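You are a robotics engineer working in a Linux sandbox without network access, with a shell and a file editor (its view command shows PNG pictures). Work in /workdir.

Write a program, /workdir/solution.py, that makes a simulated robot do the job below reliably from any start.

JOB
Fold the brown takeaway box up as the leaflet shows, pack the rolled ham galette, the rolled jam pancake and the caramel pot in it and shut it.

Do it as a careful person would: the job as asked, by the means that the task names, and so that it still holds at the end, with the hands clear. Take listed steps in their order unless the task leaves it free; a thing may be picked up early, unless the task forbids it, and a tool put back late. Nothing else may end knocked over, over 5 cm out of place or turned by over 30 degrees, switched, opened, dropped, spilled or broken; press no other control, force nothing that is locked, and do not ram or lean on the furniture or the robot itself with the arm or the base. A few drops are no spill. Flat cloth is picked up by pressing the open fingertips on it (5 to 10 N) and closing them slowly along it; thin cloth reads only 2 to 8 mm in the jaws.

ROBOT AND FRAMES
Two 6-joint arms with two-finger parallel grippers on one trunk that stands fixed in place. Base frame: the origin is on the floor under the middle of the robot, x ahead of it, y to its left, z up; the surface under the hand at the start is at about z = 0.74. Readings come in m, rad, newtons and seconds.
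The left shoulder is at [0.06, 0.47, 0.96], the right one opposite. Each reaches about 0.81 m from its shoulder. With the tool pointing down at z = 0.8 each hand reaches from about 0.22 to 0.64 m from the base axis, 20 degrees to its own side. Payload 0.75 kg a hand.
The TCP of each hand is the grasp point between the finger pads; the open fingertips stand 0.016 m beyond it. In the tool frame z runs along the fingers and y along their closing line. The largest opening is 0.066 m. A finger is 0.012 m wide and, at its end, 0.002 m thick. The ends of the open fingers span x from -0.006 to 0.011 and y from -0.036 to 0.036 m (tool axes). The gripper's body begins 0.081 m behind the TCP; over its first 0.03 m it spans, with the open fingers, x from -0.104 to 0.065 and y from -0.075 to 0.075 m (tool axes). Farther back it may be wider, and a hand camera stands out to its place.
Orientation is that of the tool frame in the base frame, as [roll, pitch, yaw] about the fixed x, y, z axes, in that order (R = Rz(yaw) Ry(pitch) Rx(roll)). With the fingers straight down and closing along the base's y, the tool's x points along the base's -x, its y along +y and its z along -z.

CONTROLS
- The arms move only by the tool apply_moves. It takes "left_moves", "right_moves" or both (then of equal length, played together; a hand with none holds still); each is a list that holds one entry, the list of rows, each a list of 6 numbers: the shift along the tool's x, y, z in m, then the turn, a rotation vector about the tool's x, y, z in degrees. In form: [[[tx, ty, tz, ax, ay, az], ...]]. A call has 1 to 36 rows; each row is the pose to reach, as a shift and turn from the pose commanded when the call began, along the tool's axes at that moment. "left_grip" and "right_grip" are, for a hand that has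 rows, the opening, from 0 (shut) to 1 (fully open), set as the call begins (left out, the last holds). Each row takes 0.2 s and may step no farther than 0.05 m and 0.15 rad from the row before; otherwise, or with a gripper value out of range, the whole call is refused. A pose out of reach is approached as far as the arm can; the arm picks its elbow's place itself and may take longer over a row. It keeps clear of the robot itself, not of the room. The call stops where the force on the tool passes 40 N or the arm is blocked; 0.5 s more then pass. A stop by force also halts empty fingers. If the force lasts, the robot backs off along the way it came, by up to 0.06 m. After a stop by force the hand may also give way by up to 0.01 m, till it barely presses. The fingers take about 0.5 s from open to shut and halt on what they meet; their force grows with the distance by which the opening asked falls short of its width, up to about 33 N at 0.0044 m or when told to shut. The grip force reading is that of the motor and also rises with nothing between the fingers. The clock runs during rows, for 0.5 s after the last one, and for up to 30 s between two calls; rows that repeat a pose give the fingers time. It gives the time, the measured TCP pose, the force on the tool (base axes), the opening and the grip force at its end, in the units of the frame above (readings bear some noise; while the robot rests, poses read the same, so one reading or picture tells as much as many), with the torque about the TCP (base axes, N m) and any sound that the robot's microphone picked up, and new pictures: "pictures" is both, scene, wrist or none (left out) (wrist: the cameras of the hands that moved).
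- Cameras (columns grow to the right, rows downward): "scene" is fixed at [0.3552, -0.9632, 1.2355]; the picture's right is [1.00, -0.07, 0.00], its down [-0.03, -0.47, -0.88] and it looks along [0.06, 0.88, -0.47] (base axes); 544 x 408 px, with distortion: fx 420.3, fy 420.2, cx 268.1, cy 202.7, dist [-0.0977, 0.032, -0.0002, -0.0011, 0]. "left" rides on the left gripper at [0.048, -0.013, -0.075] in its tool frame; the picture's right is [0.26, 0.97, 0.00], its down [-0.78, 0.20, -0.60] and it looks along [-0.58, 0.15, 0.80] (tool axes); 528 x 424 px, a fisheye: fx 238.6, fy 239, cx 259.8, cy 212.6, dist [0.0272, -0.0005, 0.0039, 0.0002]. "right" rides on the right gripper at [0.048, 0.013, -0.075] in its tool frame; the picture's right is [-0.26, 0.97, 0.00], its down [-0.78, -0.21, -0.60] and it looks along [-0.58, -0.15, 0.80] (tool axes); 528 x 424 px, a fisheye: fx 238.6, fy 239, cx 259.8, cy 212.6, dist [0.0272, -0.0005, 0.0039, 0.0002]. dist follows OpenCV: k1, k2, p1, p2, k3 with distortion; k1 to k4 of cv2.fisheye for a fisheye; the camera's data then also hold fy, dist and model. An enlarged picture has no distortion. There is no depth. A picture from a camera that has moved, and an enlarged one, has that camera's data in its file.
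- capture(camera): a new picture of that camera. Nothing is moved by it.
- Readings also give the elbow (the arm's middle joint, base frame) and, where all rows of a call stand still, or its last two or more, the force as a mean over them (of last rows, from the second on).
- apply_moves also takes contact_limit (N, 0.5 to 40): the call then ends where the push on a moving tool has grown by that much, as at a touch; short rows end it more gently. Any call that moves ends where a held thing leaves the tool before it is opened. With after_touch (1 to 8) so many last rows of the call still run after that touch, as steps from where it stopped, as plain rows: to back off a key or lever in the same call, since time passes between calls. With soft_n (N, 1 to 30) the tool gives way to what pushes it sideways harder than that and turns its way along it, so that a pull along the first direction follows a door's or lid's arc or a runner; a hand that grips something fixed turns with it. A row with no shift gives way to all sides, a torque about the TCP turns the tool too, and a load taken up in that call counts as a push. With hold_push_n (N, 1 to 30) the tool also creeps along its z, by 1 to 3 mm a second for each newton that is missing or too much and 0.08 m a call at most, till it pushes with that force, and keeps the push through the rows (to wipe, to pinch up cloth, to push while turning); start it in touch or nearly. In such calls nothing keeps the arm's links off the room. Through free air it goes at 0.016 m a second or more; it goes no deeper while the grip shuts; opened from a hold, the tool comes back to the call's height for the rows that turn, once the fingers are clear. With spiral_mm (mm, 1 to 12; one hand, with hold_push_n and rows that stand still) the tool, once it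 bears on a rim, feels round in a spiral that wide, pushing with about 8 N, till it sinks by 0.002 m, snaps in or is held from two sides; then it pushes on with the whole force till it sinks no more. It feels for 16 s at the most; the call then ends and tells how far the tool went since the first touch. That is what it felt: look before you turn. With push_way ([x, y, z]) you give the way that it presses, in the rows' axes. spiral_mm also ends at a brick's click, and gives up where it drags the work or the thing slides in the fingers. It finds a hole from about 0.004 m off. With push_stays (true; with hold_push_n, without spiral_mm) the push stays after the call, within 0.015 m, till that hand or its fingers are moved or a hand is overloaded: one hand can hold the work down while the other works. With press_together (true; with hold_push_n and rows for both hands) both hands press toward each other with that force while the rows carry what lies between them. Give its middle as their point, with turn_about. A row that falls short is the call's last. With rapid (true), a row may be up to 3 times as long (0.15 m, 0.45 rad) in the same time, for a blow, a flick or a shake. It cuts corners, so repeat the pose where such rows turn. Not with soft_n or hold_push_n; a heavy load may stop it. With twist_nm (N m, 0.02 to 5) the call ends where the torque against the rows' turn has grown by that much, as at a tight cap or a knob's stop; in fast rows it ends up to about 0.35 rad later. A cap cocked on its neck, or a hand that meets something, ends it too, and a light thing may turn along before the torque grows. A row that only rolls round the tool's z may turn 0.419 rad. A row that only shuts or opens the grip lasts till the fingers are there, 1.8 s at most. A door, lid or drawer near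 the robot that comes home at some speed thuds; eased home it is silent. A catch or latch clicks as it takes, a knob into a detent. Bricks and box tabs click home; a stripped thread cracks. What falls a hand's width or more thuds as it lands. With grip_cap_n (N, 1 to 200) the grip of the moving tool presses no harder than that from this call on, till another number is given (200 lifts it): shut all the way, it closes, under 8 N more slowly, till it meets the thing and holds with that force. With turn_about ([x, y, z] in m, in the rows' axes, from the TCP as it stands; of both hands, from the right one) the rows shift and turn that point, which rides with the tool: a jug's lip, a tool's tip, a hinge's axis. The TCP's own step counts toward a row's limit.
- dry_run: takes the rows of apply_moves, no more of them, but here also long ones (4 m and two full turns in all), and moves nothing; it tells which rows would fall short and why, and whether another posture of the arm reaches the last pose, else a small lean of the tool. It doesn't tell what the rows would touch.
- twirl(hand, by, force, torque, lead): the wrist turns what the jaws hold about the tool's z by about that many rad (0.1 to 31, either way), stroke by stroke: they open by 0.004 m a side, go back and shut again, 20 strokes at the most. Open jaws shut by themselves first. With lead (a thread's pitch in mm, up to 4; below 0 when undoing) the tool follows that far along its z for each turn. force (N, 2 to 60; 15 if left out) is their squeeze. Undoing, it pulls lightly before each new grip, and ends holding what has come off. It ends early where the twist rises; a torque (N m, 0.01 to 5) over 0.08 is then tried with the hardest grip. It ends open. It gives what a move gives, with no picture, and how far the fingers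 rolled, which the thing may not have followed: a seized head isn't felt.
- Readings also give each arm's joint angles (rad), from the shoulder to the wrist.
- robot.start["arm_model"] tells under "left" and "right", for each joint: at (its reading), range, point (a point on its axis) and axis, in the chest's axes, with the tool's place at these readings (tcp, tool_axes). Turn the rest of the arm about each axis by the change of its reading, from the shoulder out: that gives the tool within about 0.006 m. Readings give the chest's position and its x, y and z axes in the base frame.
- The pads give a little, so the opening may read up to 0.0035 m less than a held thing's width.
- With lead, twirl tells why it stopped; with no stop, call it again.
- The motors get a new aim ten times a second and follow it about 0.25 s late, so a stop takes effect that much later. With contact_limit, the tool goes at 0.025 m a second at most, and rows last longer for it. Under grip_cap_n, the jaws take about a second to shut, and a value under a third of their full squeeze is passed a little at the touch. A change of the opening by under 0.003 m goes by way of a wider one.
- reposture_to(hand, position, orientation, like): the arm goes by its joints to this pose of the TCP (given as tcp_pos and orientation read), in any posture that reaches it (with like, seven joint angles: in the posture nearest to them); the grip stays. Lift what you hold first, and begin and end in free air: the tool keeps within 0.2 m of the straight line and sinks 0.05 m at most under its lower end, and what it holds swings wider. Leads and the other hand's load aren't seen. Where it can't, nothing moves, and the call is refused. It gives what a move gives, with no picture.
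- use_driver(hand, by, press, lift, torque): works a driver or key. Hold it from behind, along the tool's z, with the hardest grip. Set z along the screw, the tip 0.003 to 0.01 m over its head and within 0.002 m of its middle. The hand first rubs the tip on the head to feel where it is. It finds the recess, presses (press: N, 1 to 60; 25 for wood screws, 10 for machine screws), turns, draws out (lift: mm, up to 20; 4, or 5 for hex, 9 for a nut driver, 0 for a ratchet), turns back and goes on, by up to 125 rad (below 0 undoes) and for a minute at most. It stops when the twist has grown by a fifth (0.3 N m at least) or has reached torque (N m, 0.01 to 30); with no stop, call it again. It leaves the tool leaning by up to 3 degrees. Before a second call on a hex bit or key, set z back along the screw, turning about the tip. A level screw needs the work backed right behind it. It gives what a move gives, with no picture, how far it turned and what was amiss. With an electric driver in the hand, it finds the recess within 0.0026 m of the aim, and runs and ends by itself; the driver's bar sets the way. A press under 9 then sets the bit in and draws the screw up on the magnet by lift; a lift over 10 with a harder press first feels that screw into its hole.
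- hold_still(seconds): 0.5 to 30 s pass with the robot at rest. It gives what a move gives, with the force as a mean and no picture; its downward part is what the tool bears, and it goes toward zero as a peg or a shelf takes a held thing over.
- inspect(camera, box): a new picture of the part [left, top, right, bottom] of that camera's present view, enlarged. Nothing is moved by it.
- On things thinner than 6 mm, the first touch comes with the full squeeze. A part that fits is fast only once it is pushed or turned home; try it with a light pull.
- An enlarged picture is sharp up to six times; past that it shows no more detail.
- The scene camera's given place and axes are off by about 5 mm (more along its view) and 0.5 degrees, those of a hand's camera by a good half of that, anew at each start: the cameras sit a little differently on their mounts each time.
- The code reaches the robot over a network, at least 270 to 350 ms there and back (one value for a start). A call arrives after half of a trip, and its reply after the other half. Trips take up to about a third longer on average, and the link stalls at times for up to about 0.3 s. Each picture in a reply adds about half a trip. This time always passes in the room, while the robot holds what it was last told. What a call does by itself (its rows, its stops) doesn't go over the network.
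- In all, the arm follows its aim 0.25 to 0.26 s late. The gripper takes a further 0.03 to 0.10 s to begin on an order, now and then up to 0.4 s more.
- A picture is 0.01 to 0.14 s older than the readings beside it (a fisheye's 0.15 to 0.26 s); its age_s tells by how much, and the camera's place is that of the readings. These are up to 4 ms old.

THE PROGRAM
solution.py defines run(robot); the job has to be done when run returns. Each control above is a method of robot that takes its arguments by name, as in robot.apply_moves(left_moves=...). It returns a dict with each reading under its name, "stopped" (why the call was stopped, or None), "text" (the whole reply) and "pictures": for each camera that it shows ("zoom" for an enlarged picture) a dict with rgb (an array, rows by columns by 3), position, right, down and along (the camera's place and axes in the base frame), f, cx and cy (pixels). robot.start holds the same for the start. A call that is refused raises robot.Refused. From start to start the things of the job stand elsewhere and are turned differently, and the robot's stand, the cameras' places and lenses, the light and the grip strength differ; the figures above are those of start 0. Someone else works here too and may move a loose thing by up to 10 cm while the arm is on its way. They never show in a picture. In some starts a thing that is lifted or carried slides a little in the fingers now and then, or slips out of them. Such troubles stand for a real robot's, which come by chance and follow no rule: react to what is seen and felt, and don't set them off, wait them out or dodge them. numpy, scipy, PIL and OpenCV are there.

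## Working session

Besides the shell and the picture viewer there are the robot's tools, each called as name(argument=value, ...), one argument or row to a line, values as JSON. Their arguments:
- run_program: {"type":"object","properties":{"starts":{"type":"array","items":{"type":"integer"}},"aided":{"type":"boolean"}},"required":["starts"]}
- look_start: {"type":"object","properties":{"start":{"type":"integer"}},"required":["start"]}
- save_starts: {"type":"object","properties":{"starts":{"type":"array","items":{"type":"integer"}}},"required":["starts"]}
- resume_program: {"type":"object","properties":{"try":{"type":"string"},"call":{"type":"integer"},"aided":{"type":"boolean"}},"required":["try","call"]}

Start 0 reads:
time: 0.0
left_tcp_pos: [0.3543, 0.2209, 0.9715]
left_orientation: [3.133, -0.011, 3.14]
left_ft_force: [-0.1, -0.1, 0.2]
left_ft_torque: [0.04, 0.03, 0.01]
left_gripper_width: 0.066
left_finger_force: 0.0
left_joint angles: [0.702, 0.133, 0.0, 1.702, 0.0, 1.321, 0.7]
left_elbow: [0.135, 0.4059, 1.2488]
right_tcp_pos: [0.3316, -0.119, 0.9794]
right_orientation: [-3.128, -0.009, -3.136]
right_ft_force: [0.1, -0.2, -0.6]
right_ft_torque: [0.0, -0.01, -0.02]
right_gripper_width: 0.066
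right_finger_force: 0.0
right_joint angles: [0.913, 0.319, 0.0, 1.408, 0.0, 1.431, 0.908]
right_elbow: [0.1521, -0.3509, 1.2261]
chest position: [-0.0003, 0.0, 0.96]
chest axes: [[1.0, 0.0, 0.0], [0.0, 1.0, 0.0], [0.0, 0.0, 1.0]]
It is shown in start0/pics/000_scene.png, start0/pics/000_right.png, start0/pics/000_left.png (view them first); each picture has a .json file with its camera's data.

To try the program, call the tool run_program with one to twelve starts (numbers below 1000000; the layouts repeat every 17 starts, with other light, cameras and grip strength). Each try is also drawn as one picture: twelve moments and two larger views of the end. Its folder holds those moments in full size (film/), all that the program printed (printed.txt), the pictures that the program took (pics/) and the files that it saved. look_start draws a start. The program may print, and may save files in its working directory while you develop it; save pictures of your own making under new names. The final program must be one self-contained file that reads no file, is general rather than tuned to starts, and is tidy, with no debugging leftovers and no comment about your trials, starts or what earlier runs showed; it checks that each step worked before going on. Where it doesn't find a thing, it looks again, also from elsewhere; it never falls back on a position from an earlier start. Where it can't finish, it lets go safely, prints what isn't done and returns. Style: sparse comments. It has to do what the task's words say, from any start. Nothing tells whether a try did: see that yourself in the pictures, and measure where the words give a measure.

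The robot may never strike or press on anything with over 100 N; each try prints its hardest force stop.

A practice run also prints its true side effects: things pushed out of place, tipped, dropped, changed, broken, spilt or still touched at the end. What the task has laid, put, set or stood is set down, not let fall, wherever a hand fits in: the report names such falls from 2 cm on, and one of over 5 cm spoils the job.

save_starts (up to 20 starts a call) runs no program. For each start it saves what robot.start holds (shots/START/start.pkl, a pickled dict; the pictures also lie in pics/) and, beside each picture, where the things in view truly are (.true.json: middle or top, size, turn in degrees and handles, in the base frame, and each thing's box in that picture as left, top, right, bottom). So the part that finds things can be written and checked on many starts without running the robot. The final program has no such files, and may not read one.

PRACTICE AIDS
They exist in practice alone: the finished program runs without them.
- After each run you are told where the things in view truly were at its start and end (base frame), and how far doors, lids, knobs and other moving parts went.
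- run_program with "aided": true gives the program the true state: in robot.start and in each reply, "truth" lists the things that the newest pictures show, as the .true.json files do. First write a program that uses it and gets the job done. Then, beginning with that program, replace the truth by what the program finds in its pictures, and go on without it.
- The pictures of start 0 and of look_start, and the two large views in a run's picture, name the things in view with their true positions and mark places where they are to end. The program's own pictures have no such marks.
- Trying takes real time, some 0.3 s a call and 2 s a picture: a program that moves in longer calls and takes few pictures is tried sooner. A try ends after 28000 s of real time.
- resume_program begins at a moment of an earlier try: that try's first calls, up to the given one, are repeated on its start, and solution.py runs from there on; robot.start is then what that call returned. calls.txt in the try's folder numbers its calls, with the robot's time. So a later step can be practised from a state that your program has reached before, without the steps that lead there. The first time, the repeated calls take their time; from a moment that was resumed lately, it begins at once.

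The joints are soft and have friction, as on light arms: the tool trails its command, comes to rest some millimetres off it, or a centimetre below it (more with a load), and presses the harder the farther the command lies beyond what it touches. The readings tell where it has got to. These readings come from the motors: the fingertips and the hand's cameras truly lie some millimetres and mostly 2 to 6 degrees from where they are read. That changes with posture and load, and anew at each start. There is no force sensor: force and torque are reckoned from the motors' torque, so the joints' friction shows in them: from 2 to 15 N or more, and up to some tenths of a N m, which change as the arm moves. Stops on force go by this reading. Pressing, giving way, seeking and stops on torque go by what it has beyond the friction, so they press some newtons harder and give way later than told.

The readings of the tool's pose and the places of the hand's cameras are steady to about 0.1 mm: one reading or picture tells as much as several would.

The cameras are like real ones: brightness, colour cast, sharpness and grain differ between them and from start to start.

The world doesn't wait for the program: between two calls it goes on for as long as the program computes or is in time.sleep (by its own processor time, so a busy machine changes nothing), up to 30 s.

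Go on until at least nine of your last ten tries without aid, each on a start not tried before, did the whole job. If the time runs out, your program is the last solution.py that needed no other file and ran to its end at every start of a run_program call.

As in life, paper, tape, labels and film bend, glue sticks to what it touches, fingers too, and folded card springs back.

```bash
cd /workdir; ls -laR . | head -50; cat start0/pics/*.json; nproc; free -g
```

```text
.:
total 16
drwxr-xr-x  4 agent agent 4096 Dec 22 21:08 .
drwxr-xr-x 22 root  root  4096 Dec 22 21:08 ..
drwxr-xr-x  2 agent agent 4096 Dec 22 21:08 pics
drwxr-xr-x  3 agent agent 4096 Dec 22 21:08 start0

./pics:
total 8
drwxr-xr-x 2 agent agent 4096 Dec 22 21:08 .
drwxr-xr-x 4 agent agent 4096 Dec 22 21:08 ..

./start0:
total 12
drwxr-xr-x 3 agent agent 4096 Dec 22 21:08 .
drwxr-xr-x 4 agent agent 4096 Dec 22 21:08 ..
drwxr-xr-x 2 agent agent 4096 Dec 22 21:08 pics

./start0/pics:
total 1044
drwxr-xr-x 2 agent agent   4096 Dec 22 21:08 .
drwxr-xr-x 3 agent agent   4096 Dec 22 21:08 ..
-rw-r--r-- 1 agent agent    272 Jan  1  1970 000_left.json
-rw-r--r-- 1 agent agent 361694 Jan  1  1970 000_left.png
-rw-r--r-- 1 agent agent    275 Jan  1  1970 000_right.json
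-rw-r--r-- 1 agent agent 353797 Jan  1  1970 000_right.png
-rw-r--r-- 1 agent agent    276 Jan  1  1970 000_scene.json
-rw-r--r-- 1 agent agent 324898 Jan  1  1970 000_scene.png
{"position": [0.3063, 0.2069, 1.0473], "right": [-0.253, 0.9674, 0.0099], "down": [0.783, 0.1987, 0.5895], "along": [0.5683, 0.1569, -0.8077], "f": 238.6, "cx": 259.8, "cy": 212.6, "fy": 239.0, "dist": [0.0272, -0.0005, 0.0039, 0.0002], "model": "fisheye", "age_s": 0.169}{"position": [0.2847, -0.1041, 1.054], "right": [0.2524, 0.9675, -0.0173], "down": [0.7821, -0.1934, 0.5924], "along": [0.5698, -0.163, -0.8055], "f": 238.6, "cx": 259.8, "cy": 212.6, "fy": 239.0, "dist": [0.0272, -0.0005, 0.0039, 0.0002], "model": "fisheye", "age_s": 0.227}{"position": [0.3552, -0.9632, 1.2355], "right": [0.9978, -0.066, 0.0], "down": [-0.0312, -0.4719, -0.8811], "along": [0.0582, 0.8792, -0.473], "f": 420.3, "cx": 268.1, "cy": 202.7, "fy": 420.2, "dist": [-0.0977, 0.032, -0.0002, -0.0011, 0], "model": "radial", "age_s": 0.112}2
               total        used        free      shared  buff/cache   available
Mem:               3           0           3           0           0           3
Swap:              0           0           0
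```

View /workdir/start0/pics/000_scene.png

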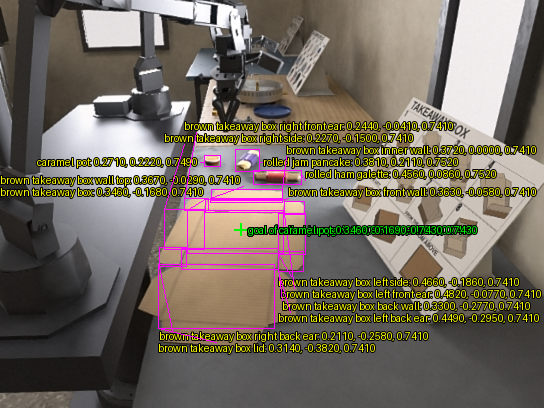

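View /workdir/start0/pics/000_right.png

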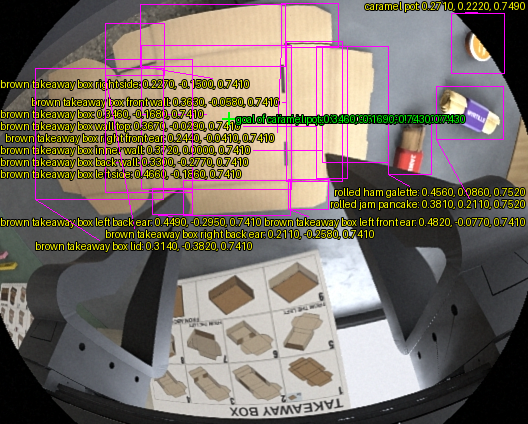

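View /workdir/start0/pics/000_left.png

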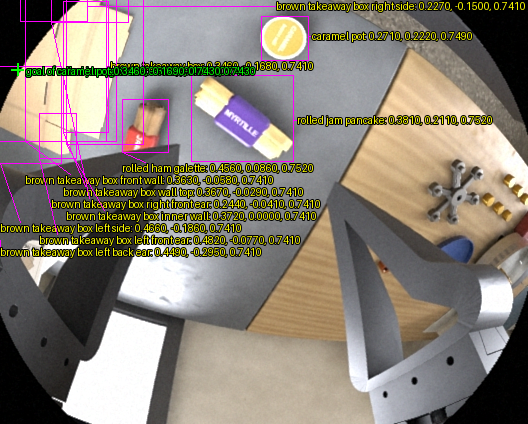

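save_starts(
  starts=[0,1,2,3,4,5,6,7,8,9,10,11,12,13,14,15,16],
)

```text
shots/0: start.pkl, pics/000_scene.true.json, pics/000_right.true.json, pics/000_left.true.json
shots/1: start.pkl, pics/000_scene.true.json, pics/000_right.true.json, pics/000_left.true.json
shots/2: start.pkl, pics/000_scene.true.json, pics/000_right.true.json, pics/000_left.true.json
shots/3: start.pkl, pics/000_scene.true.json, pics/000_right.true.json, pics/000_left.true.json
shots/4: start.pkl, pics/000_scene.true.json, pics/000_right.true.json, pics/000_left.true.json
shots/5: start.pkl, pics/000_scene.true.json, pics/000_right.true.json, pics/000_left.true.json
shots/6: start.pkl, pics/000_scene.true.json, pics/000_right.true.json, pics/000_left.true.json
shots/7: start.pkl, pics/000_scene.true.json, pics/000_right.true.json, pics/000_left.true.json
shots/8: start.pkl, pics/000_scene.true.json, pics/000_right.true.json, pics/000_left.true.json
shots/9: start.pkl, pics/000_scene.true.json, pics/000_right.true.json, pics/000_left.true.json
shots/10: start.pkl, pics/000_scene.true.json, pics/000_right.true.json, pics/000_left.true.json
shots/11: start.pkl, pics/000_scene.true.json, pics/000_right.true.json, pics/000_left.true.json
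shots/12: start.pkl, pics/000_scene.true.json, pics/000_right.true.json, pics/000_left.true.json
shots/13: start.pkl, pics/000_scene.true.json, pics/000_right.true.json, pics/000_left.true.json
shots/14: start.pkl, pics/000_scene.true.json, pics/000_right.true.json, pics/000_left.true.json
shots/15: start.pkl, pics/000_scene.true.json, pics/000_right.true.json, pics/000_left.true.json
shots/16: start.pkl, pics/000_scene.true.json, pics/000_right.true.json, pics/000_left.true.json
```

```bash
cd /workdir; ls -R shots/0; cat shots/0/pics/000_scene.true.json; echo; python3 -c "
import pickle,pprint
d=pickle.load(open('shots/0/start.pkl','rb'))
for k,v in d.items():
    if k=='pictures':
        for c,p in v.items(): print(c,{a:(b if a!='rgb' else b.shape) for a,b in p.items()})
    else: print(k,':',v)
"; python3 -V; pip list 2>/dev/null
```

```text
shots/0:
pics
start.pkl

shots/0/pics:
000_left.json
000_left.png
000_left.true.json
000_right.json
000_right.png
000_right.true.json
000_scene.json
000_scene.png
000_scene.true.json
{"time_s": 0.0, "things": [{"name": "brown takeaway box", "centre": [0.346, -0.168, 0.741], "size": [0.188, 0.168, 0.003], "yaw": 171.0, "tilt": 0, "foot_top_z": [0.74, 0.743], "box": [187, 210, 283, 253]}, {"name": "rolled ham galette", "centre": [0.456, 0.086, 0.752], "size": [0.128, 0.043, 0.024], "yaw": -9.0, "tilt": 0, "foot_top_z": [0.74, 0.764], "box": [253, 170, 301, 184]}, {"name": "brown takeaway box inside", "top": [0.346, -0.169, 0.743], "size": [0.161, 0.131], "yaw": 171.0}, {"name": "rolled jam pancake", "centre": [0.381, 0.211, 0.752], "size": [0.128, 0.043, 0.024], "yaw": 70.0, "tilt": 0, "foot_top_z": [0.74, 0.764], "box": [235, 149, 259, 171]}, {"name": "caramel pot", "centre": [0.271, 0.222, 0.749], "size": [0.05, 0.05, 0.018],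 "yaw": -9.0, "tilt": 0, "foot_top_z": [0.74, 0.758], "box": [204, 155, 220, 166]}, {"name": "brown takeaway box front wall", "centre": [0.363, -0.058, 0.741], "moves": "turns", "axis": [0.99, -0.15, 0.0], "pivot": [0.359, -0.085, 0.741], "now": -0.0, "shut_open": [90.0, 0.0], "box": [205, 199, 284, 212]}, {"name": "brown takeaway box wall top", "centre": [0.367, -0.029, 0.741], "moves": "turns", "axis": [0.99, -0.15, 0.0], "pivot": [0.367, -0.032, 0.741], "now": -0.0, "shut_open": [90.0, 0.0], "box": [210, 198, 282, 202]}, {"name": "brown takeaway box right side", "centre": [0.227, -0.15, 0.741], "moves": "turns", "axis": [0.15, 0.99, 0.0], "pivot": [0.254, -0.154, 0.741], "now": 0.0, "shut_open": [90.0, 0.0], "box": [164, 209, 204, 249]}, {"name": "brown takeaway box right front ear", "centre": [0.244, -0.041, 0.741], "handles": [[0.251, -0.019, 0.741]], "moves": "turns", "axis": [0.99, -0.15, 0.0], "pivot": [0.239, -0.07, 0.741], "now": -0.0, "shut_open": [90.0, 0.0], "box": [184, 198, 208, 210]}, {"name": "brown takeaway box inner wall", "centre": [0.372, 0.0, 0.741], "handles": [[0.375, 0.018, 0.741]], "moves": "turns", "axis": [0.99, -0.15, 0.0], "pivot": [0.368, -0.025, 0.741], "now": -0.0, "shut_open": [90.0, 0.0], "box": [211, 189, 282, 200]}, {"name": "brown takeaway box left side", "centre": [0.466, -0.186, 0.741], "moves": "turns", "axis": [-0.15, -0.99, 0.0], "pivot": [0.439, -0.182, 0.741], "now": 0.0, "shut_open": [90.0, 0.0], "box": [278, 213, 305, 254]}, {"name": "brown takeaway box left front ear", "centre": [0.482, -0.077, 0.741], "handles": [[0.475, -0.053, 0.741]], "moves": "turns", "axis": [0.99, -0.15, 0.0], "pivot": [0.478, -0.106, 0.741], "now": -0.0, "shut_open": [90.0, 0.0], "box": [284, 201, 304, 214]}, {"name": "brown takeaway box back wall",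 "centre": [0.33, -0.277, 0.741], "moves": "turns", "axis": [-0.99, 0.15, 0.0], "pivot": [0.334, -0.251, 0.741], "now": -0.0, "shut_open": [90.0, 0.0], "box": [181, 248, 278, 269]}, {"name": "brown takeaway box right back ear", "centre": [0.211, -0.258, 0.741], "handles": [[0.212, -0.282, 0.741]], "moves": "turns", "axis": [-0.99, 0.15, 0.0], "pivot": [0.214, -0.229, 0.741], "now": 0.0, "shut_open": [90.0, 0.0], "box": [159, 247, 186, 266]}, {"name": "brown takeaway box left back ear", "centre": [0.449, -0.295, 0.741], "handles": [[0.435, -0.315, 0.741]], "moves": "turns", "axis": [-0.99, 0.15, 0.0], "pivot": [0.454, -0.266, 0.741], "now": 0.0, "shut_open": [90.0, 0.0], "box": [278, 251, 303, 271]}, {"name": "brown takeaway box lid", "centre": [0.314, -0.382, 0.741], "moves": "turns", "axis": [-0.99, 0.15, 0.0], "pivot": [0.326, -0.303, 0.741], "now": 0.0, "shut_open": [90.0, 0.0], "box": [158, 264, 274, 328]}]}
stopped : None
text : time: 0.0
left_tcp_pos: [0.3543, 0.2209, 0.9715]
left_orientation: [3.133, -0.011, 3.14]
left_ft_force: [-0.1, -0.1, 0.2]
left_ft_torque: [0.04, 0.03, 0.01]
left_gripper_width: 0.066
left_finger_force: 0.0
left_joint angles: [0.702, 0.133, 0.0, 1.702, 0.0, 1.321, 0.7]
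left_elbow: [0.135, 0.4059, 1.2488]
right_tcp_pos: [0.3316, -0.119, 0.9794]
right_orientation: [-3.128, -0.009, -3.136]
right_ft_force: [0.1, -0.2, -0.6]
right_ft_torque: [0.0, -0.01, -0.02]
right_gripper_width: 0.066
right_finger_force: 0.0
right_joint angles: [0.913, 0.319, 0.0, 1.408, 0.0, 1.431, 0.908]
right_elbow: [0.1521, -0.3509, 1.2261]
chest position: [-0.0003, 0.0, 0.96]
chest axes: [[1.0, 0.0, 0.0], [0.0, 1.0, 0.0], [0.0, 0.0, 1.0]]
time : 0.0
left_tcp_pos : [0.3543, 0.2209, 0.9715]
left_orientation : [3.133, -0.011, 3.14]
left_ft_force : [-0.1, -0.1, 0.2]
left_ft_torque : [0.04, 0.03, 0.01]
left_gripper_width : 0.066
left_finger_force : 0.0
left_joint angles : [0.702, 0.133, 0.0, 1.702, 0.0, 1.321, 0.7]
left_elbow : [0.135, 0.4059, 1.2488]
right_tcp_pos : [0.3316, -0.119, 0.9794]
right_orientation : [-3.128, -0.009, -3.136]
right_ft_force : [0.1, -0.2, -0.6]
right_ft_torque : [0.0, -0.01, -0.02]
right_gripper_width : 0.066
right_finger_force : 0.0
right_joint angles : [0.913, 0.319, 0.0, 1.408, 0.0, 1.431, 0.908]
right_elbow : [0.1521, -0.3509, 1.2261]
chest position : [-0.0003, 0.0, 0.96]
chest axes : [[1.0, 0.0, 0.0], [0.0, 1.0, 0.0], [0.0, 0.0, 1.0]]
scene {'position': array([ 0.3552, -0.9632,  1.2355]), 'right': array([ 0.9978, -0.066 ,  0.    ]), 'down': array([-0.0312, -0.4719, -0.8811]), 'along': array([ 0.0582,  0.8792, -0.473 ]), 'f': 420.3, 'cx': 268.1, 'cy': 202.7, 'fy': 420.2, 'dist': array([-0.0977,  0.032 , -0.0002, -0.0011,  0.    ]), 'model': 'radial', 'age_s': 0.112, 'rgb': (408, 544, 3)}
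right {'position': array([ 0.2847, -0.1041,  1.054 ]), 'right': array([ 0.2524,  0.9675, -0.0173]), 'down': array([ 0.7821, -0.1934,  0.5924]), 'along': array([ 0.5698, -0.163 , -0.8055]), 'f': 238.6, 'cx': 259.8, 'cy': 212.6, 'fy': 239.0, 'dist': array([ 0.0272, -0.0005,  0.0039,  0.0002]), 'model': 'fisheye', 'age_s': 0.227, 'rgb': (424, 528, 3)}
left {'position': array([0.3063, 0.2069, 1.0473]), 'right': array([-0.253 ,  0.9674,  0.0099]), 'down': array([0.783 , 0.1987, 0.5895]), 'along': array([ 0.5683,  0.1569, -0.8077]), 'f': 238.6, 'cx': 259.8, 'cy': 212.6, 'fy': 239.0, 'dist': array([ 0.0272, -0.0005,  0.0039,  0.0002]), 'model': 'fisheye', 'age_s': 0.169, 'rgb': (424, 528, 3)}
arm_model : {'left': {'at': [0.70215, 0.13282, 0.0, 1.70187, 0.0007, 1.32174, 0.699], 'range': [[-3.05433, 3.05433], [-1.81514, 1.22173], [0.0, 0.0], [0.03491, 3.10669], [-3.05433, 3.05433], [-1.8326, 2.19911], [-3.05433, 3.05433]], 'point': [[0.06, 0.47, -0.0481], [0.06, 0.47, 0.0], [0.06, 0.47, 0.0], [0.1354, 0.4062, 0.2895], [0.2828, 0.2815, 0.2373], [0.3565, 0.2191, 0.2112], [0.3552, 0.2201, 0.1065]], 'axis': [[0.0, 0.0, -1.0], [0.6459, 0.7634, 0.0], [0.0, 0.0, 0.0], [0.6459, 0.7634, 0.0], [-0.737, 0.6235, 0.2609], [0.6458, 0.7635, -0.0006], [0.0119, -0.0092, 0.9999]], 'slides': [False, False, False, False, False, False, False], 'tcp': [0.3542, 0.221, 0.0115], 'tool_axes': [[-0.9999, 0.0022, 0.0111], [0.0023, 1.0, 0.0092], [-0.0111, 0.0092, -0.9999]]}, 'right': {'at': [0.91281, 0.3194, 0.0, 1.40848, 0.0, 1.43047, 0.90722], 'range': [[-3.05433, 3.05433], [-1.81514, 1.22173], [0.0, 0.0], [0.03491, 3.10669], [-3.05433, 3.05433], [-1.8326, 2.19911], [-3.05433, 3.05433]], 'point': [[0.06, -0.47, -0.048], [0.06, -0.47, 0.0], [0.06, -0.47, 0.0], [0.1522, -0.3507, 0.2661], [0.273, -0.1944, 0.2348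], [0.3334, -0.1163, 0.2192], [0.3323, -0.1177, 0.1145]], 'axis': [[0.0, 0.0, 1.0], [-0.7912, 0.6115, 0.0], [0.0, 0.0, 0.0], [-0.7912, 0.6115, 0.0], [0.604, 0.7815, -0.1564], [-0.7912, 0.6115, 0.0], [-0.0102, -0.0132, -0.9999]], 'slides': [False, False, False, False, False, False, False], 'tcp': [0.3314, -0.1189, 0.0195], 'tool_axes': [[-0.9999, -0.0046, 0.0095], [-0.0047, 0.9999, -0.0132], [-0.0094, -0.0132, -0.9999]]}}
Python 3.13.15
```

```bash
cd /workdir; cat > mont.py <<'E'
import sys,cv2,numpy as np
def mont(fs,out,cols=4,scale=1.0):
    ims=[cv2.imread(f) if isinstance(f,str) else f for f in fs]
    h=max(i.shape[0] for i in ims);w=max(i.shape[1] for i in ims)
    rows=(len(ims)+cols-1)//cols
    M=np.zeros((rows*h,cols*w,3),np.uint8)
    for k,i in enumerate(ims):
        i=i.copy()
        if isinstance(fs[k],str): cv2.putText(i,'/'.join(fs[k].split('/')[-3:]),(3,14),0,0.45,(0,255,255),1)
        M[k//cols*h:k//cols*h+i.shape[0],k%cols*w:k%cols*w+i.shape[1]]=i
    M=cv2.resize(M,None,fx=scale,fy=scale,interpolation=cv2.INTER_AREA if scale<1 else cv2.INTER_CUBIC)
    cv2.imwrite(out,M)
if __name__=='__main__':
    mont(sys.argv[4:],sys.argv[1],int(sys.argv[2]),float(sys.argv[3]))
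E
python3 mont.py /tmp/m.png 3 1 shots/{0,1,2,3,4,5,6,7,8}/pics/000_scene.png
python3 -c "
import json,pickle
for s in range(17):
    t=json.load(open(f'shots/{s}/pics/000_scene.true.json'))['things']
    d=pickle.load(open(f'shots/{s}/start.pkl','rb'))
    print(s,d['pictures']['scene']['position'],d['left_tcp_pos'],d['right_tcp_pos'],d['chest position'],d['arm_model']['left']['point'][1])
    for x in t:
        if 'size' in x and 'centre' in x: print('    ',x['name'],x['centre'],x['size'],x['yaw'])
"
```

```text
0 [ 0.3552 -0.9632  1.2355] [0.3543, 0.2209, 0.9715] [0.3316, -0.119, 0.9794] [-0.0003, 0.0, 0.96] [0.06, 0.47, 0.0]
     brown takeaway box [0.346, -0.168, 0.741] [0.188, 0.168, 0.003] 171.0
     rolled ham galette [0.456, 0.086, 0.752] [0.128, 0.043, 0.024] -9.0
     rolled jam pancake [0.381, 0.211, 0.752] [0.128, 0.043, 0.024] 70.0
     caramel pot [0.271, 0.222, 0.749] [0.05, 0.05, 0.018] -9.0
1 [ 0.322  -0.8786  1.2737] [0.3619, 0.4039, 1.0097] [0.2876, -0.012, 1.0417] [-0.0001, 0.0001, 0.9599] [0.06, 0.47, 0.0]
     brown takeaway box [0.379, -0.057, 0.741] [0.188, 0.168, 0.003] -148.0
     rolled ham galette [0.552, 0.289, 0.752] [0.128, 0.043, 0.024] 124.0
     rolled jam pancake [0.321, 0.334, 0.752] [0.128, 0.043, 0.024] 142.0
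     caramel pot [0.342, 0.217, 0.749] [0.05, 0.05, 0.018] -123.0
     star burner [0.35, 0.705, 0.751] [0.142, 0.126, 0.021] -78.0
2 [ 0.0377 -0.9584  1.1404] [0.3731, 0.1871, 0.9837] [0.3136, -0.1623, 1.0666] [-0.0001, -0.0, 0.96] [0.06, 0.47, 0.0]
     brown takeaway box [0.387, -0.111, 0.741] [0.188, 0.168, 0.003] 173.0
     rolled ham galette [0.627, 0.096, 0.752] [0.128, 0.043, 0.024] -46.0
     rolled jam pancake [0.46, 0.162, 0.752] [0.128, 0.043, 0.024] 18.0
     caramel pot [0.311, 0.138, 0.749] [0.05, 0.05, 0.018] 36.0
3 [ 0.0746 -0.9765  1.2589] [0.2879, 0.0088, 1.0603] [0.3964, -0.3215, 1.0022] [-0.0001, -0.0001, 0.9599] [0.06, 0.47, 0.0]
     brown takeaway box [0.35, -0.248, 0.741] [0.188, 0.168, 0.003] 138.0
     rolled ham galette [0.489, 0.06, 0.752] [0.128, 0.043, 0.024] 113.0
     rolled jam pancake [0.266, 0.092, 0.752] [0.128, 0.043, 0.024] -5.0
     caramel pot [0.335, 0.002, 0.749] [0.05, 0.05, 0.018] -179.0
4 [0.3204 0.7602 1.2449] [0.273, 0.0936, 1.0724] [0.3354, -0.1091, 1.0295] [0.0003, -0.0001, 0.96] [0.06, 0.47, 0.0]
     brown takeaway box [0.443, -0.17, 0.741] [0.188, 0.168, 0.003] -175.0
     rolled ham galette [0.573, 0.129, 0.752] [0.128, 0.043, 0.024] -94.0
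     rolled jam pancake [0.423, 0.247, 0.752] [0.128, 0.043, 0.024] 57.0
     caramel pot [0.321, 0.147, 0.749] [0.05, 0.05, 0.018] 75.0
5 [0.2228 0.8127 1.2092] [0.3291, 0.2577, 1.0562] [0.3419, -0.0854, 0.9661] [-0.0, -0.0001, 0.9601] [0.06, 0.47, 0.0]
     brown takeaway box [0.444, -0.089, 0.741] [0.188, 0.168, 0.003] -168.0
     rolled ham galette [0.623, 0.238, 0.752] [0.128, 0.043, 0.024] 26.0
     rolled jam pancake [0.466, 0.3, 0.752] [0.128, 0.043, 0.024] -100.0
     caramel pot [0.355, 0.241, 0.749] [0.05, 0.05, 0.018] -27.0
6 [ 0.109  -0.7884  1.2357] [0.3559, 0.2187, 1.0544] [0.3454, -0.0706, 0.998] [-0.0001, -0.0, 0.9601] [0.06, 0.47, 0.0]
     brown takeaway box [0.387, -0.067, 0.741] [0.188, 0.168, 0.003] -161.0
     rolled ham galette [0.697, 0.179, 0.752] [0.128, 0.043, 0.024] -130.0
     rolled jam pancake [0.376, 0.236, 0.752] [0.128, 0.043, 0.024] -68.0
     caramel pot [0.525, 0.143, 0.749] [0.05, 0.05, 0.018] 11.0
7 [ 0.0623 -0.9616  1.221 ] [0.3195, 0.1513, 1.0585] [0.4315, -0.2316, 0.9694] [-0.0002, 0.0001, 0.96] [0.06, 0.47, 0.0]
     brown takeaway box [0.375, -0.181, 0.741] [0.188, 0.168, 0.003] 164.0
     rolled ham galette [0.536, 0.095, 0.752] [0.128, 0.043, 0.024] -24.0
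     rolled jam pancake [0.369, 0.114, 0.752] [0.128, 0.043, 0.024] 86.0
     caramel pot [0.341, 0.234, 0.749] [0.05, 0.05, 0.018] 78.0
8 [-0.3148  0.4432  1.1945] [0.331, 0.1208, 0.9843] [0.3656, -0.2001, 0.9834] [0.0001, 0.0, 0.9599] [0.06, 0.47, 0.0]
     brown takeaway box [0.369, -0.197, 0.741] [0.188, 0.168, 0.003] -162.0
     rolled ham galette [0.509, 0.205, 0.752] [0.128, 0.043, 0.024] 160.0
     rolled jam pancake [0.381, 0.094, 0.752] [0.128, 0.043, 0.024] 74.0
     caramel pot [0.289, 0.093, 0.749] [0.05, 0.05, 0.018] -62.0
9 [-0.0076  0.7571  1.2543] [0.3948, 0.3041, 1.0231] [0.2831, -0.0501, 0.9444] [0.0001, 0.0002, 0.96] [0.06, 0.47, 0.0]
     brown takeaway box [0.339, -0.051, 0.741] [0.188, 0.168, 0.003] 178.0
     rolled ham galette [0.557, 0.062, 0.752] [0.128, 0.043, 0.024] 164.0
     rolled jam pancake [0.38, 0.192, 0.752] [0.128, 0.043, 0.024] -14.0
     caramel pot [0.304, 0.337, 0.749] [0.05, 0.05, 0.018] 57.0
10 [ 0.2557 -1.0152  1.2529] [0.3166, 0.1575, 1.0737] [0.2747, -0.0885, 1.065] [0.0001, 0.0001, 0.9599] [0.06, 0.47, 0.0]
     brown takeaway box [0.398, -0.173, 0.741] [0.188, 0.168, 0.003] -157.0
     rolled ham galette [0.543, 0.2, 0.752] [0.128, 0.043, 0.024] 7.0
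     rolled jam pancake [0.383, 0.099, 0.752] [0.128, 0.043, 0.024] 67.0
     caramel pot [0.288, 0.238, 0.749] [0.05, 0.05, 0.018] -166.0
11 [0.2905 0.6964 1.1542] [0.3343, 0.1143, 1.0265] [0.3108, -0.1679, 1.0721] [-0.0002, -0.0, 0.9599] [0.06, 0.47, 0.0]
     brown takeaway box [0.433, -0.241, 0.741] [0.188, 0.168, 0.003] -167.0
     rolled ham galette [0.552, 0.102, 0.752] [0.128, 0.043, 0.024] 109.0
     rolled jam pancake [0.366, 0.132, 0.752] [0.128, 0.043, 0.024] -30.0
     caramel pot [0.419, 0.031, 0.749] [0.05, 0.05, 0.018] -15.0
12 [-0.0343 -1.1833  1.4273] [0.3694, 0.1944, 0.9716] [0.2722, -0.0957, 1.0569] [-0.0, -0.0001, 0.9599] [0.06, 0.47, 0.0]
     brown takeaway box [0.4, -0.122, 0.741] [0.188, 0.168, 0.003] 179.0
     rolled ham galette [0.539, 0.119, 0.752] [0.128, 0.043, 0.024] 26.0
     rolled jam pancake [0.425, 0.163, 0.752] [0.128, 0.043, 0.024] -98.0
     caramel pot [0.336, 0.225, 0.749] [0.05, 0.05, 0.018] 149.0
13 [ 0.0509 -0.9673  1.1814] [0.3335, 0.115, 1.0117] [0.4476, -0.2942, 0.981] [0.0002, 0.0, 0.96] [0.06, 0.47, 0.0]
     brown takeaway box [0.373, -0.208, 0.741] [0.188, 0.168, 0.003] 153.0
     rolled ham galette [0.498, 0.215, 0.752] [0.128, 0.043, 0.024] -104.0
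     rolled jam pancake [0.41, 0.116, 0.752] [0.128, 0.043, 0.024] 101.0
     caramel pot [0.257, 0.077, 0.749] [0.05, 0.05, 0.018] 108.0
     box leaflet [0.709, -0.145, 0.873] [0.42, 0.193, 0.265] -86.0
14 [-0.2385 -1.4475  1.5506] [0.3331, 0.2527, 1.0578] [0.3398, -0.0932, 1.0052] [-0.0003, -0.0001, 0.9601] [0.06, 0.47, 0.0]
     brown takeaway box [0.296, -0.055, 0.741] [0.188, 0.168, 0.003] 151.0
     rolled ham galette [0.538, 0.074, 0.752] [0.128, 0.043, 0.024] 13.0
     rolled jam pancake [0.407, 0.245, 0.752] [0.128, 0.043, 0.024] 66.0
     caramel pot [0.242, 0.202, 0.749] [0.05, 0.05, 0.018] 41.0
15 [0.0994 0.7742 1.2059] [0.3769, 0.2847, 1.0405] [0.3408, -0.0881, 0.9868] [0.0, -0.0, 0.96] [0.06, 0.47, 0.0]
     brown takeaway box [0.35, -0.109, 0.741] [0.188, 0.168, 0.003] 148.0
     rolled ham galette [0.511, 0.106, 0.752] [0.128, 0.043, 0.024] 90.0
     rolled jam pancake [0.283, 0.174, 0.752] [0.128, 0.043, 0.024] 41.0
     caramel pot [0.327, 0.317, 0.749] [0.05, 0.05, 0.018] 96.0
16 [ 0.1202 -1.0365  1.0661] [0.2755, 0.0867, 1.0596] [0.4073, -0.2207, 0.9794] [0.0001, -0.0001, 0.9599] [0.06, 0.47, 0.0]
     brown takeaway box [0.474, -0.213, 0.741] [0.188, 0.168, 0.003] 179.0
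     rolled ham galette [0.562, 0.045, 0.752] [0.128, 0.043, 0.024] -20.0
     rolled jam pancake [0.371, 0.192, 0.752] [0.128, 0.043, 0.024] 151.0
     caramel pot [0.316, 0.042, 0.749] [0.05, 0.05, 0.018] 12.0
```

View /tmp/m.png

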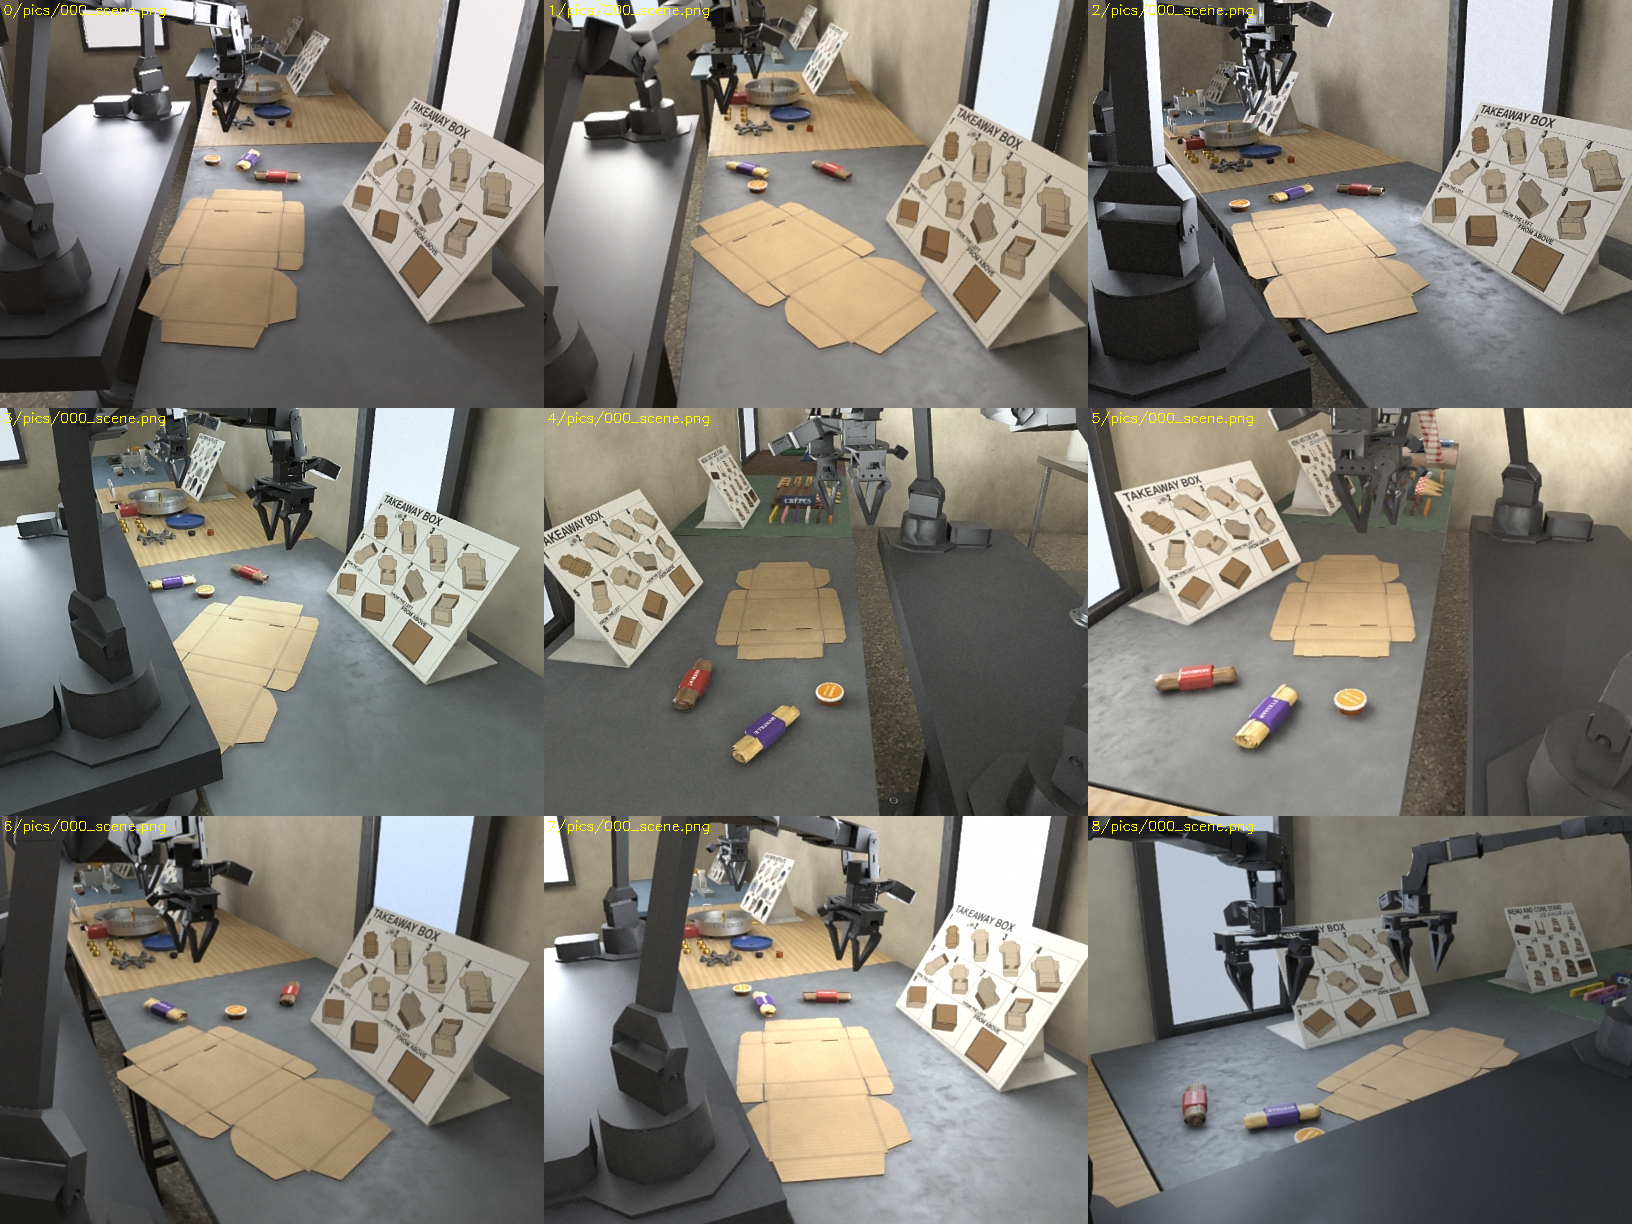

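```bash
cd /workdir; cat > solution.py <<'E'
import numpy as np, cv2
def run(robot):
    def sv(n,r,c='zoom'):
        p=r['pictures'][c]
        cv2.imwrite(n+'.png',p['rgb'][:,:,::-1]); print(n,{k:(v if k!='rgb' else v.shape) for k,v in p.items()})
    print(dir(robot))
    print(robot.start.get('truth'))
    r=robot.inspect(camera='right',box=[140,250,360,424]); sv('a',r); print(r['text'])
    r=robot.inspect(camera='scene',box=[340,90,544,320]); sv('b',r)
    r=robot.inspect(camera='scene',box=[380,110,460,190]); sv('c',r)
    r=robot.inspect(camera='scene',box=[440,130,530,220]); sv('d',r)
    r=robot.inspect(camera='scene',box=[120,170,330,360]); sv('e',r)
    r=robot.inspect(camera='right',box=[0,0,400,240]); sv('f',r)
E
```

```text
(no output)
```

run_program(
  starts=[0],
  aided=true,
)

```text
start 0: the program ran to its end; ended at 3 s after 6 calls; force stops 0; side effects: none; picture: runs/002_start0/film.png
truly, at the start (base frame, m): brown takeaway box middle [0.346, -0.168, 0.741], turned 171.0 degrees; rolled ham galette middle [0.456, 0.086, 0.752], turned -9.0 degrees; brown takeaway box inside top [0.346, -0.169, 0.743], turned 171.0 degrees; rolled jam pancake middle [0.381, 0.211, 0.752], turned 70.0 degrees; caramel pot middle [0.271, 0.222, 0.749], turned -9.0 degrees; brown takeaway box front wall middle [0.363, -0.058, 0.741], turned to -0.0 degrees (shut 90.0, open 0.0); brown takeaway box wall top middle [0.367, -0.029, 0.741], turned to -0.0 degrees (shut 90.0, open 0.0); brown takeaway box right side middle [0.227, -0.15, 0.741], turned to 0.0 degrees (shut 90.0, open 0.0); brown takeaway box right front ear middle [0.244, -0.041, 0.741], turned to -0.0 degrees (shut 90.0, open 0.0); brown takeaway box inner wall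 middle [0.372, 0.0, 0.741], turned to -0.0 degrees (shut 90.0, open 0.0); brown takeaway box left side middle [0.466, -0.186, 0.741], turned to 0.0 degrees (shut 90.0, open 0.0); brown takeaway box left front ear middle [0.482, -0.077, 0.741], turned to -0.0 degrees (shut 90.0, open 0.0); brown takeaway box back wall middle [0.33, -0.277, 0.741], turned to -0.0 degrees (shut 90.0, open 0.0); brown takeaway box right back ear middle [0.211, -0.258, 0.741], turned to 0.0 degrees (shut 90.0, open 0.0); brown takeaway box left back ear middle [0.449, -0.295, 0.741], turned to 0.0 degrees (shut 90.0, open 0.0); brown takeaway box lid middle [0.314, -0.382, 0.741], turned to 0.0 degrees (shut 90.0, open 0.0)
truly, at the end (base frame, m): brown takeaway box middle [0.346, -0.168, 0.741], turned 171.0 degrees; rolled ham galette middle [0.456, 0.086, 0.752], turned -9.0 degrees; brown takeaway box inside top [0.346, -0.169, 0.743], turned 171.0 degrees; rolled jam pancake middle [0.381, 0.211, 0.752], turned 70.0 degrees; caramel pot middle [0.271, 0.222, 0.749], turned -9.0 degrees; brown takeaway box front wall middle [0.363, -0.058, 0.741], turned to -0.0 degrees (shut 90.0, open 0.0); brown takeaway box wall top middle [0.367, -0.029, 0.741], turned to -0.0 degrees (shut 90.0, open 0.0); brown takeaway box right side middle [0.227, -0.15, 0.741], turned to 0.0 degrees (shut 90.0, open 0.0); brown takeaway box right front ear middle [0.244, -0.041, 0.741], turned to -0.0 degrees (shut 90.0, open 0.0); brown takeaway box inner wall middle [0.372, 0.0, 0.741], turned to -0.0 degrees (shut 90.0, open 0.0); brown takeaway box left side middle [0.466, -0.186, 0.741], turned to 0.0 degrees (shut 90.0, open 0.0); brown takeaway box left front ear middle [0.482, -0.077, 0.741],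 turned to -0.0 degrees (shut 90.0, open 0.0); brown takeaway box back wall middle [0.33, -0.277, 0.741], turned to -0.0 degrees (shut 90.0, open 0.0); brown takeaway box right back ear middle [0.211, -0.258, 0.741], turned to 0.0 degrees (shut 90.0, open 0.0); brown takeaway box left back ear middle [0.449, -0.295, 0.741], turned to 0.0 degrees (shut 90.0, open 0.0); brown takeaway box lid middle [0.314, -0.382, 0.741], turned to 0.0 degrees (shut 90.0, open 0.0)
truly, parts that move: brown takeaway box front wall turns from 90 (shut) to 0 (open) degrees: -0 at the start, -0 to -0 on the way, -0 at the end; brown takeaway box wall top turns from 90 (shut) to 0 (open) degrees: -0 at the start, -0 to -0 on the way, -0 at the end; brown takeaway box right side turns from 90 (shut) to 0 (open) degrees: 0 at the start, 0 to 0 on the way, 0 at the end; brown takeaway box right front ear turns from 90 (shut) to 0 (open) degrees: -0 at the start, -0 to -0 on the way, -0 at the end; brown takeaway box inner wall turns from 90 (shut) to 0 (open) degrees: -0 at the start, -0 to -0 on the way, -0 at the end; brown takeaway box left side turns from 90 (shut) to 0 (open) degrees: 0 at the start, 0 to 0 on the way, 0 at the end; brown takeaway box left front ear turns from 90 (shut) to 0 (open) degrees: -0 at the start, -0 to -0 on the way, -0 at the end; brown takeaway box back wall turns from 90 (shut) to 0 (open) degrees: -0 at the start, -0 to -0 on the way, -0 at the end
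w': -0.0, 'shut_open': [90.0, 0.0]}, {'name': 'brown takeaway box back wall', 'centre': [0.33, -0.277, 0.741], 'moves': 'turns', 'axis': [-0.99, 0.15, 0.0], 'pivot': [0.334, -0.251, 0.741], 'now': -0.0, 'shut_open': [90.0, 0.0]}, {'name': 'brown takeaway box right back ear', 'centre': [0.211, -0.258, 0.741], 'handles': [[0.212, -0.282, 0.741]], 'moves': 'turns', 'axis': [-0.99, 0.15, 0.0], 'pivot': [0.214, -0.229, 0.741], 'now': 0.0, 'shut_open': [90.0, 0.0]}, {'name': 'brown takeaway box left back ear', 'centre': [0.449, -0.295, 0.741], 'handles': [[0.435, -0.315, 0.741]], 'moves': 'turns', 'axis': [-0.99, 0.15, 0.0], 'pivot': [0.454, -0.266, 0.741], 'now': 0.0, 'shut_open': [90.0, 0.0]}, {'name': 'brown takeaway box lid', 'centre': [0.314, -0.382, 0.741], 'moves': 'turns', 'axis': [-0.99, 0.15, 0.0], 'pivot': [0.326, -0.303, 0.741], 'now': 0.0, 'shut_open': [90.0, 0.0]}]
a {'position': array([ 0.2847, -0.1041,  1.054 ]), 'right': array([ 0.2524,  0.9675, -0.0173]), 'down': array([ 0.7821, -0.1934,  0.5924]), 'along': array([ 0.5698, -0.163 , -0.8055]), 'f': 390.4, 'cx': 292.0, 'cy': -24.4, 'age_s': 0.223, 'rgb': (528, 528, 3)}
1.64 times; it has an f, cx and cy of its own
b {'position': array([ 0.3552, -0.9632,  1.2355]), 'right': array([ 0.9978, -0.066 ,  0.    ]), 'down': array([-0.0312, -0.4719, -0.8811]), 'along': array([ 0.0582,  0.8792, -0.473 ]), 'f': 714.0, 'cx': 42.8, 'cy': 200.5, 'age_s': 0.111, 'rgb': (410, 544, 3)}
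c {'position': array([ 0.3552, -0.9632,  1.2355]), 'right': array([ 0.9978, -0.066 ,  0.    ]), 'down': array([-0.0312, -0.4719, -0.8811]), 'along': array([ 0.0582,  0.8792, -0.473 ]), 'f': 2090.9, 'cx': -498.5, 'cy': 472.9, 'age_s': 0.061, 'rgb': (410, 544, 3)}
d {'position': array([ 0.3552, -0.9632,  1.2355]), 'right': array([ 0.9978, -0.066 ,  0.    ]), 'down': array([-0.0312, -0.4719, -0.8811]), 'along': array([ 0.0582,  0.8792, -0.473 ]), 'f': 1839.0, 'cx': -707.5, 'cy': 330.9, 'age_s': 0.087, 'rgb': (410, 544, 3)}
e {'position': array([ 0.3552, -0.9632,  1.2355]), 'right': array([ 0.9978, -0.066 ,  0.    ]), 'down': array([-0.0312, -0.4719, -0.8811]), 'along': array([ 0.0582,  0.8792, -0.473 ]), 'f': 886.2, 'cx': 365.3, 'cy': 69.6, 'age_s': 0.094, 'rgb': (410, 544, 3)}
f {'position': array([ 0.2846, -0.1041,  1.054 ]), 'right': array([ 0.2526,  0.9674, -0.0173]), 'down': array([ 0.7824, -0.1937,  0.5918]), 'along': array([ 0.5692, -0.163 , -0.8059]), 'f': 172.2, 'cx': 369.2, 'cy': 369.2, 'age_s': 0.212, 'rgb': (528, 528, 3)}
```

```bash
cd /workdir/runs/002_start0; ls . pics film; python3 ../../mont.py /tmp/m.png 3 1 a.png b.png c.png d.png e.png f.png
```

```text
.:
a.png
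b.png
c.png
calls.txt
d.png
e.png
f.png
film
film.png
pics
printed.txt
solution.py

film:
00_0s.png
01_0s.png
02_0s.png
03_0s.png
04_0s.png
05_0s.png
06_3s.png
07_3s.png
08_3s.png
09_3s.png
10_3s.png
11_3s.png

pics:
000_left.json
000_left.png
000_right.json
000_right.png
000_scene.json
000_scene.png
001_zoom.json
001_zoom.png
002_zoom.json
002_zoom.png
003_zoom.json
003_zoom.png
004_zoom.json
004_zoom.png
005_zoom.json
005_zoom.png
006_zoom.json
006_zoom.png
```

View /tmp/m.png

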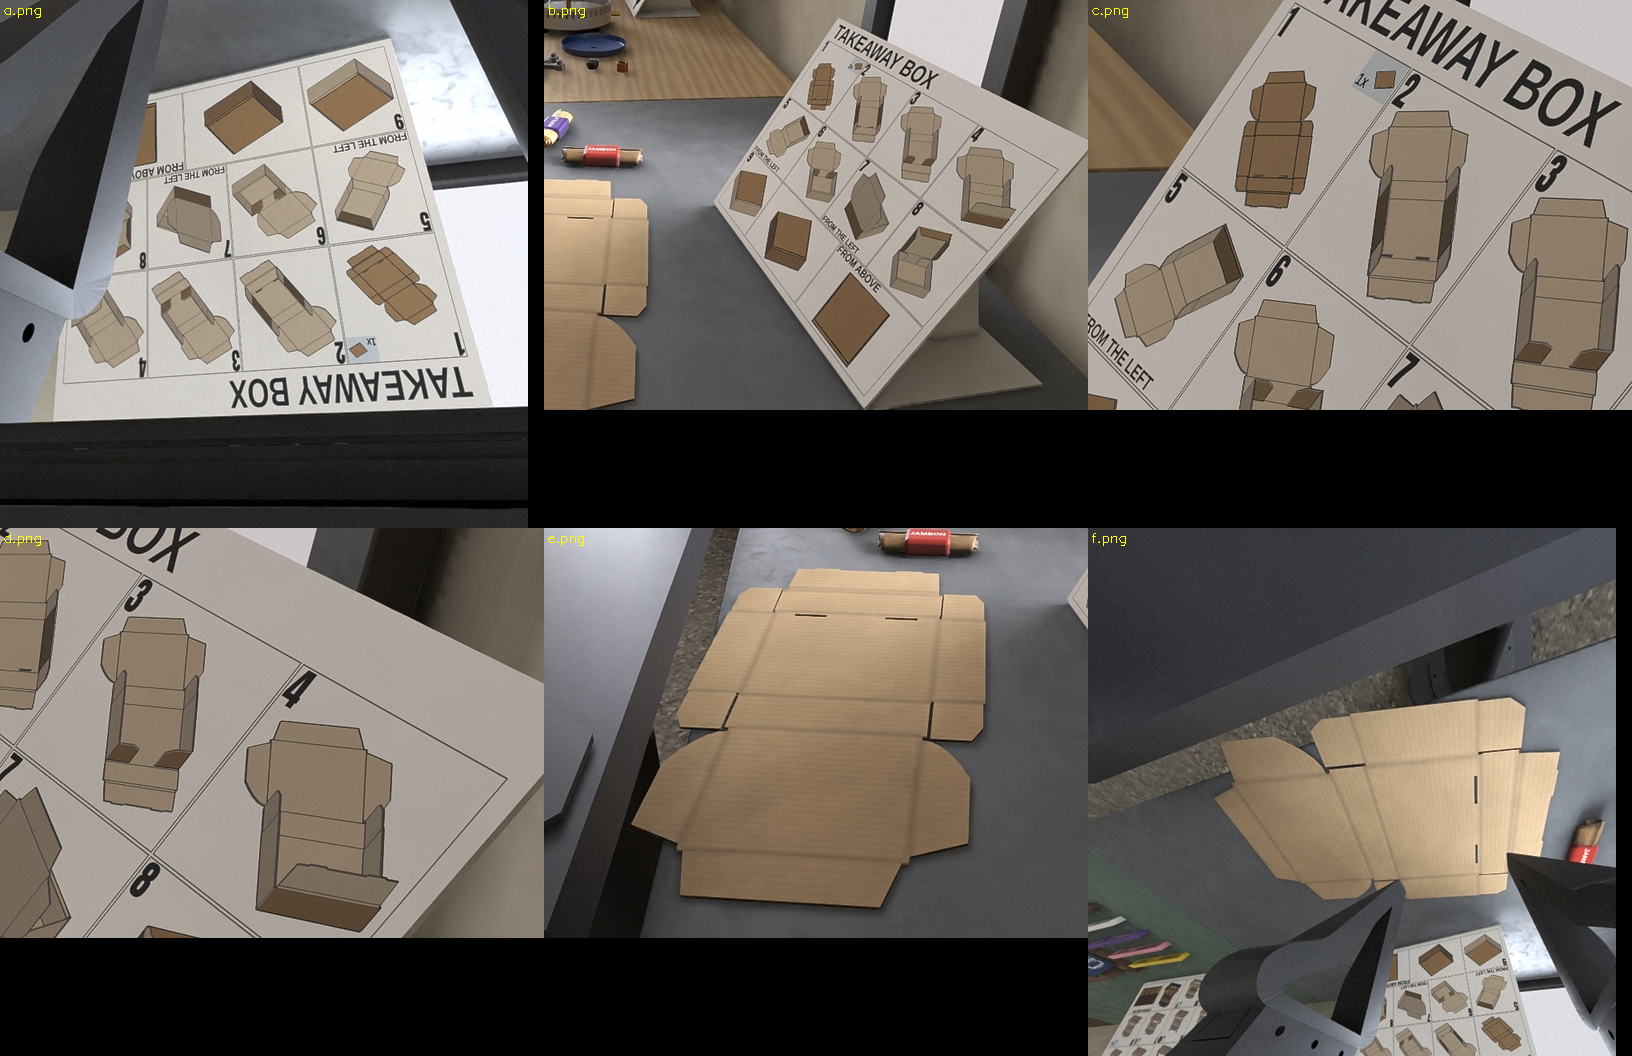

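```bash
cd /workdir; cat > solution.py <<'E'
import numpy as np, cv2
def run(robot):
    P=[(430,148),(461,165),(497,190),(384,168),(405,186),(431,207),(461,237),(362,198),(386,224)]
    for i,(u,v) in enumerate(P):
        robot.inspect(camera='scene',box=[u-40,v-32,u+40,v+32])
    for b in [[160,180,250,240],[230,180,320,240],[140,225,230,290],[230,225,320,290],[130,280,230,355],[215,280,315,355],[200,40,280,140]]:
        robot.inspect(camera='scene',box=b)
E
```

```text
(no output)
```

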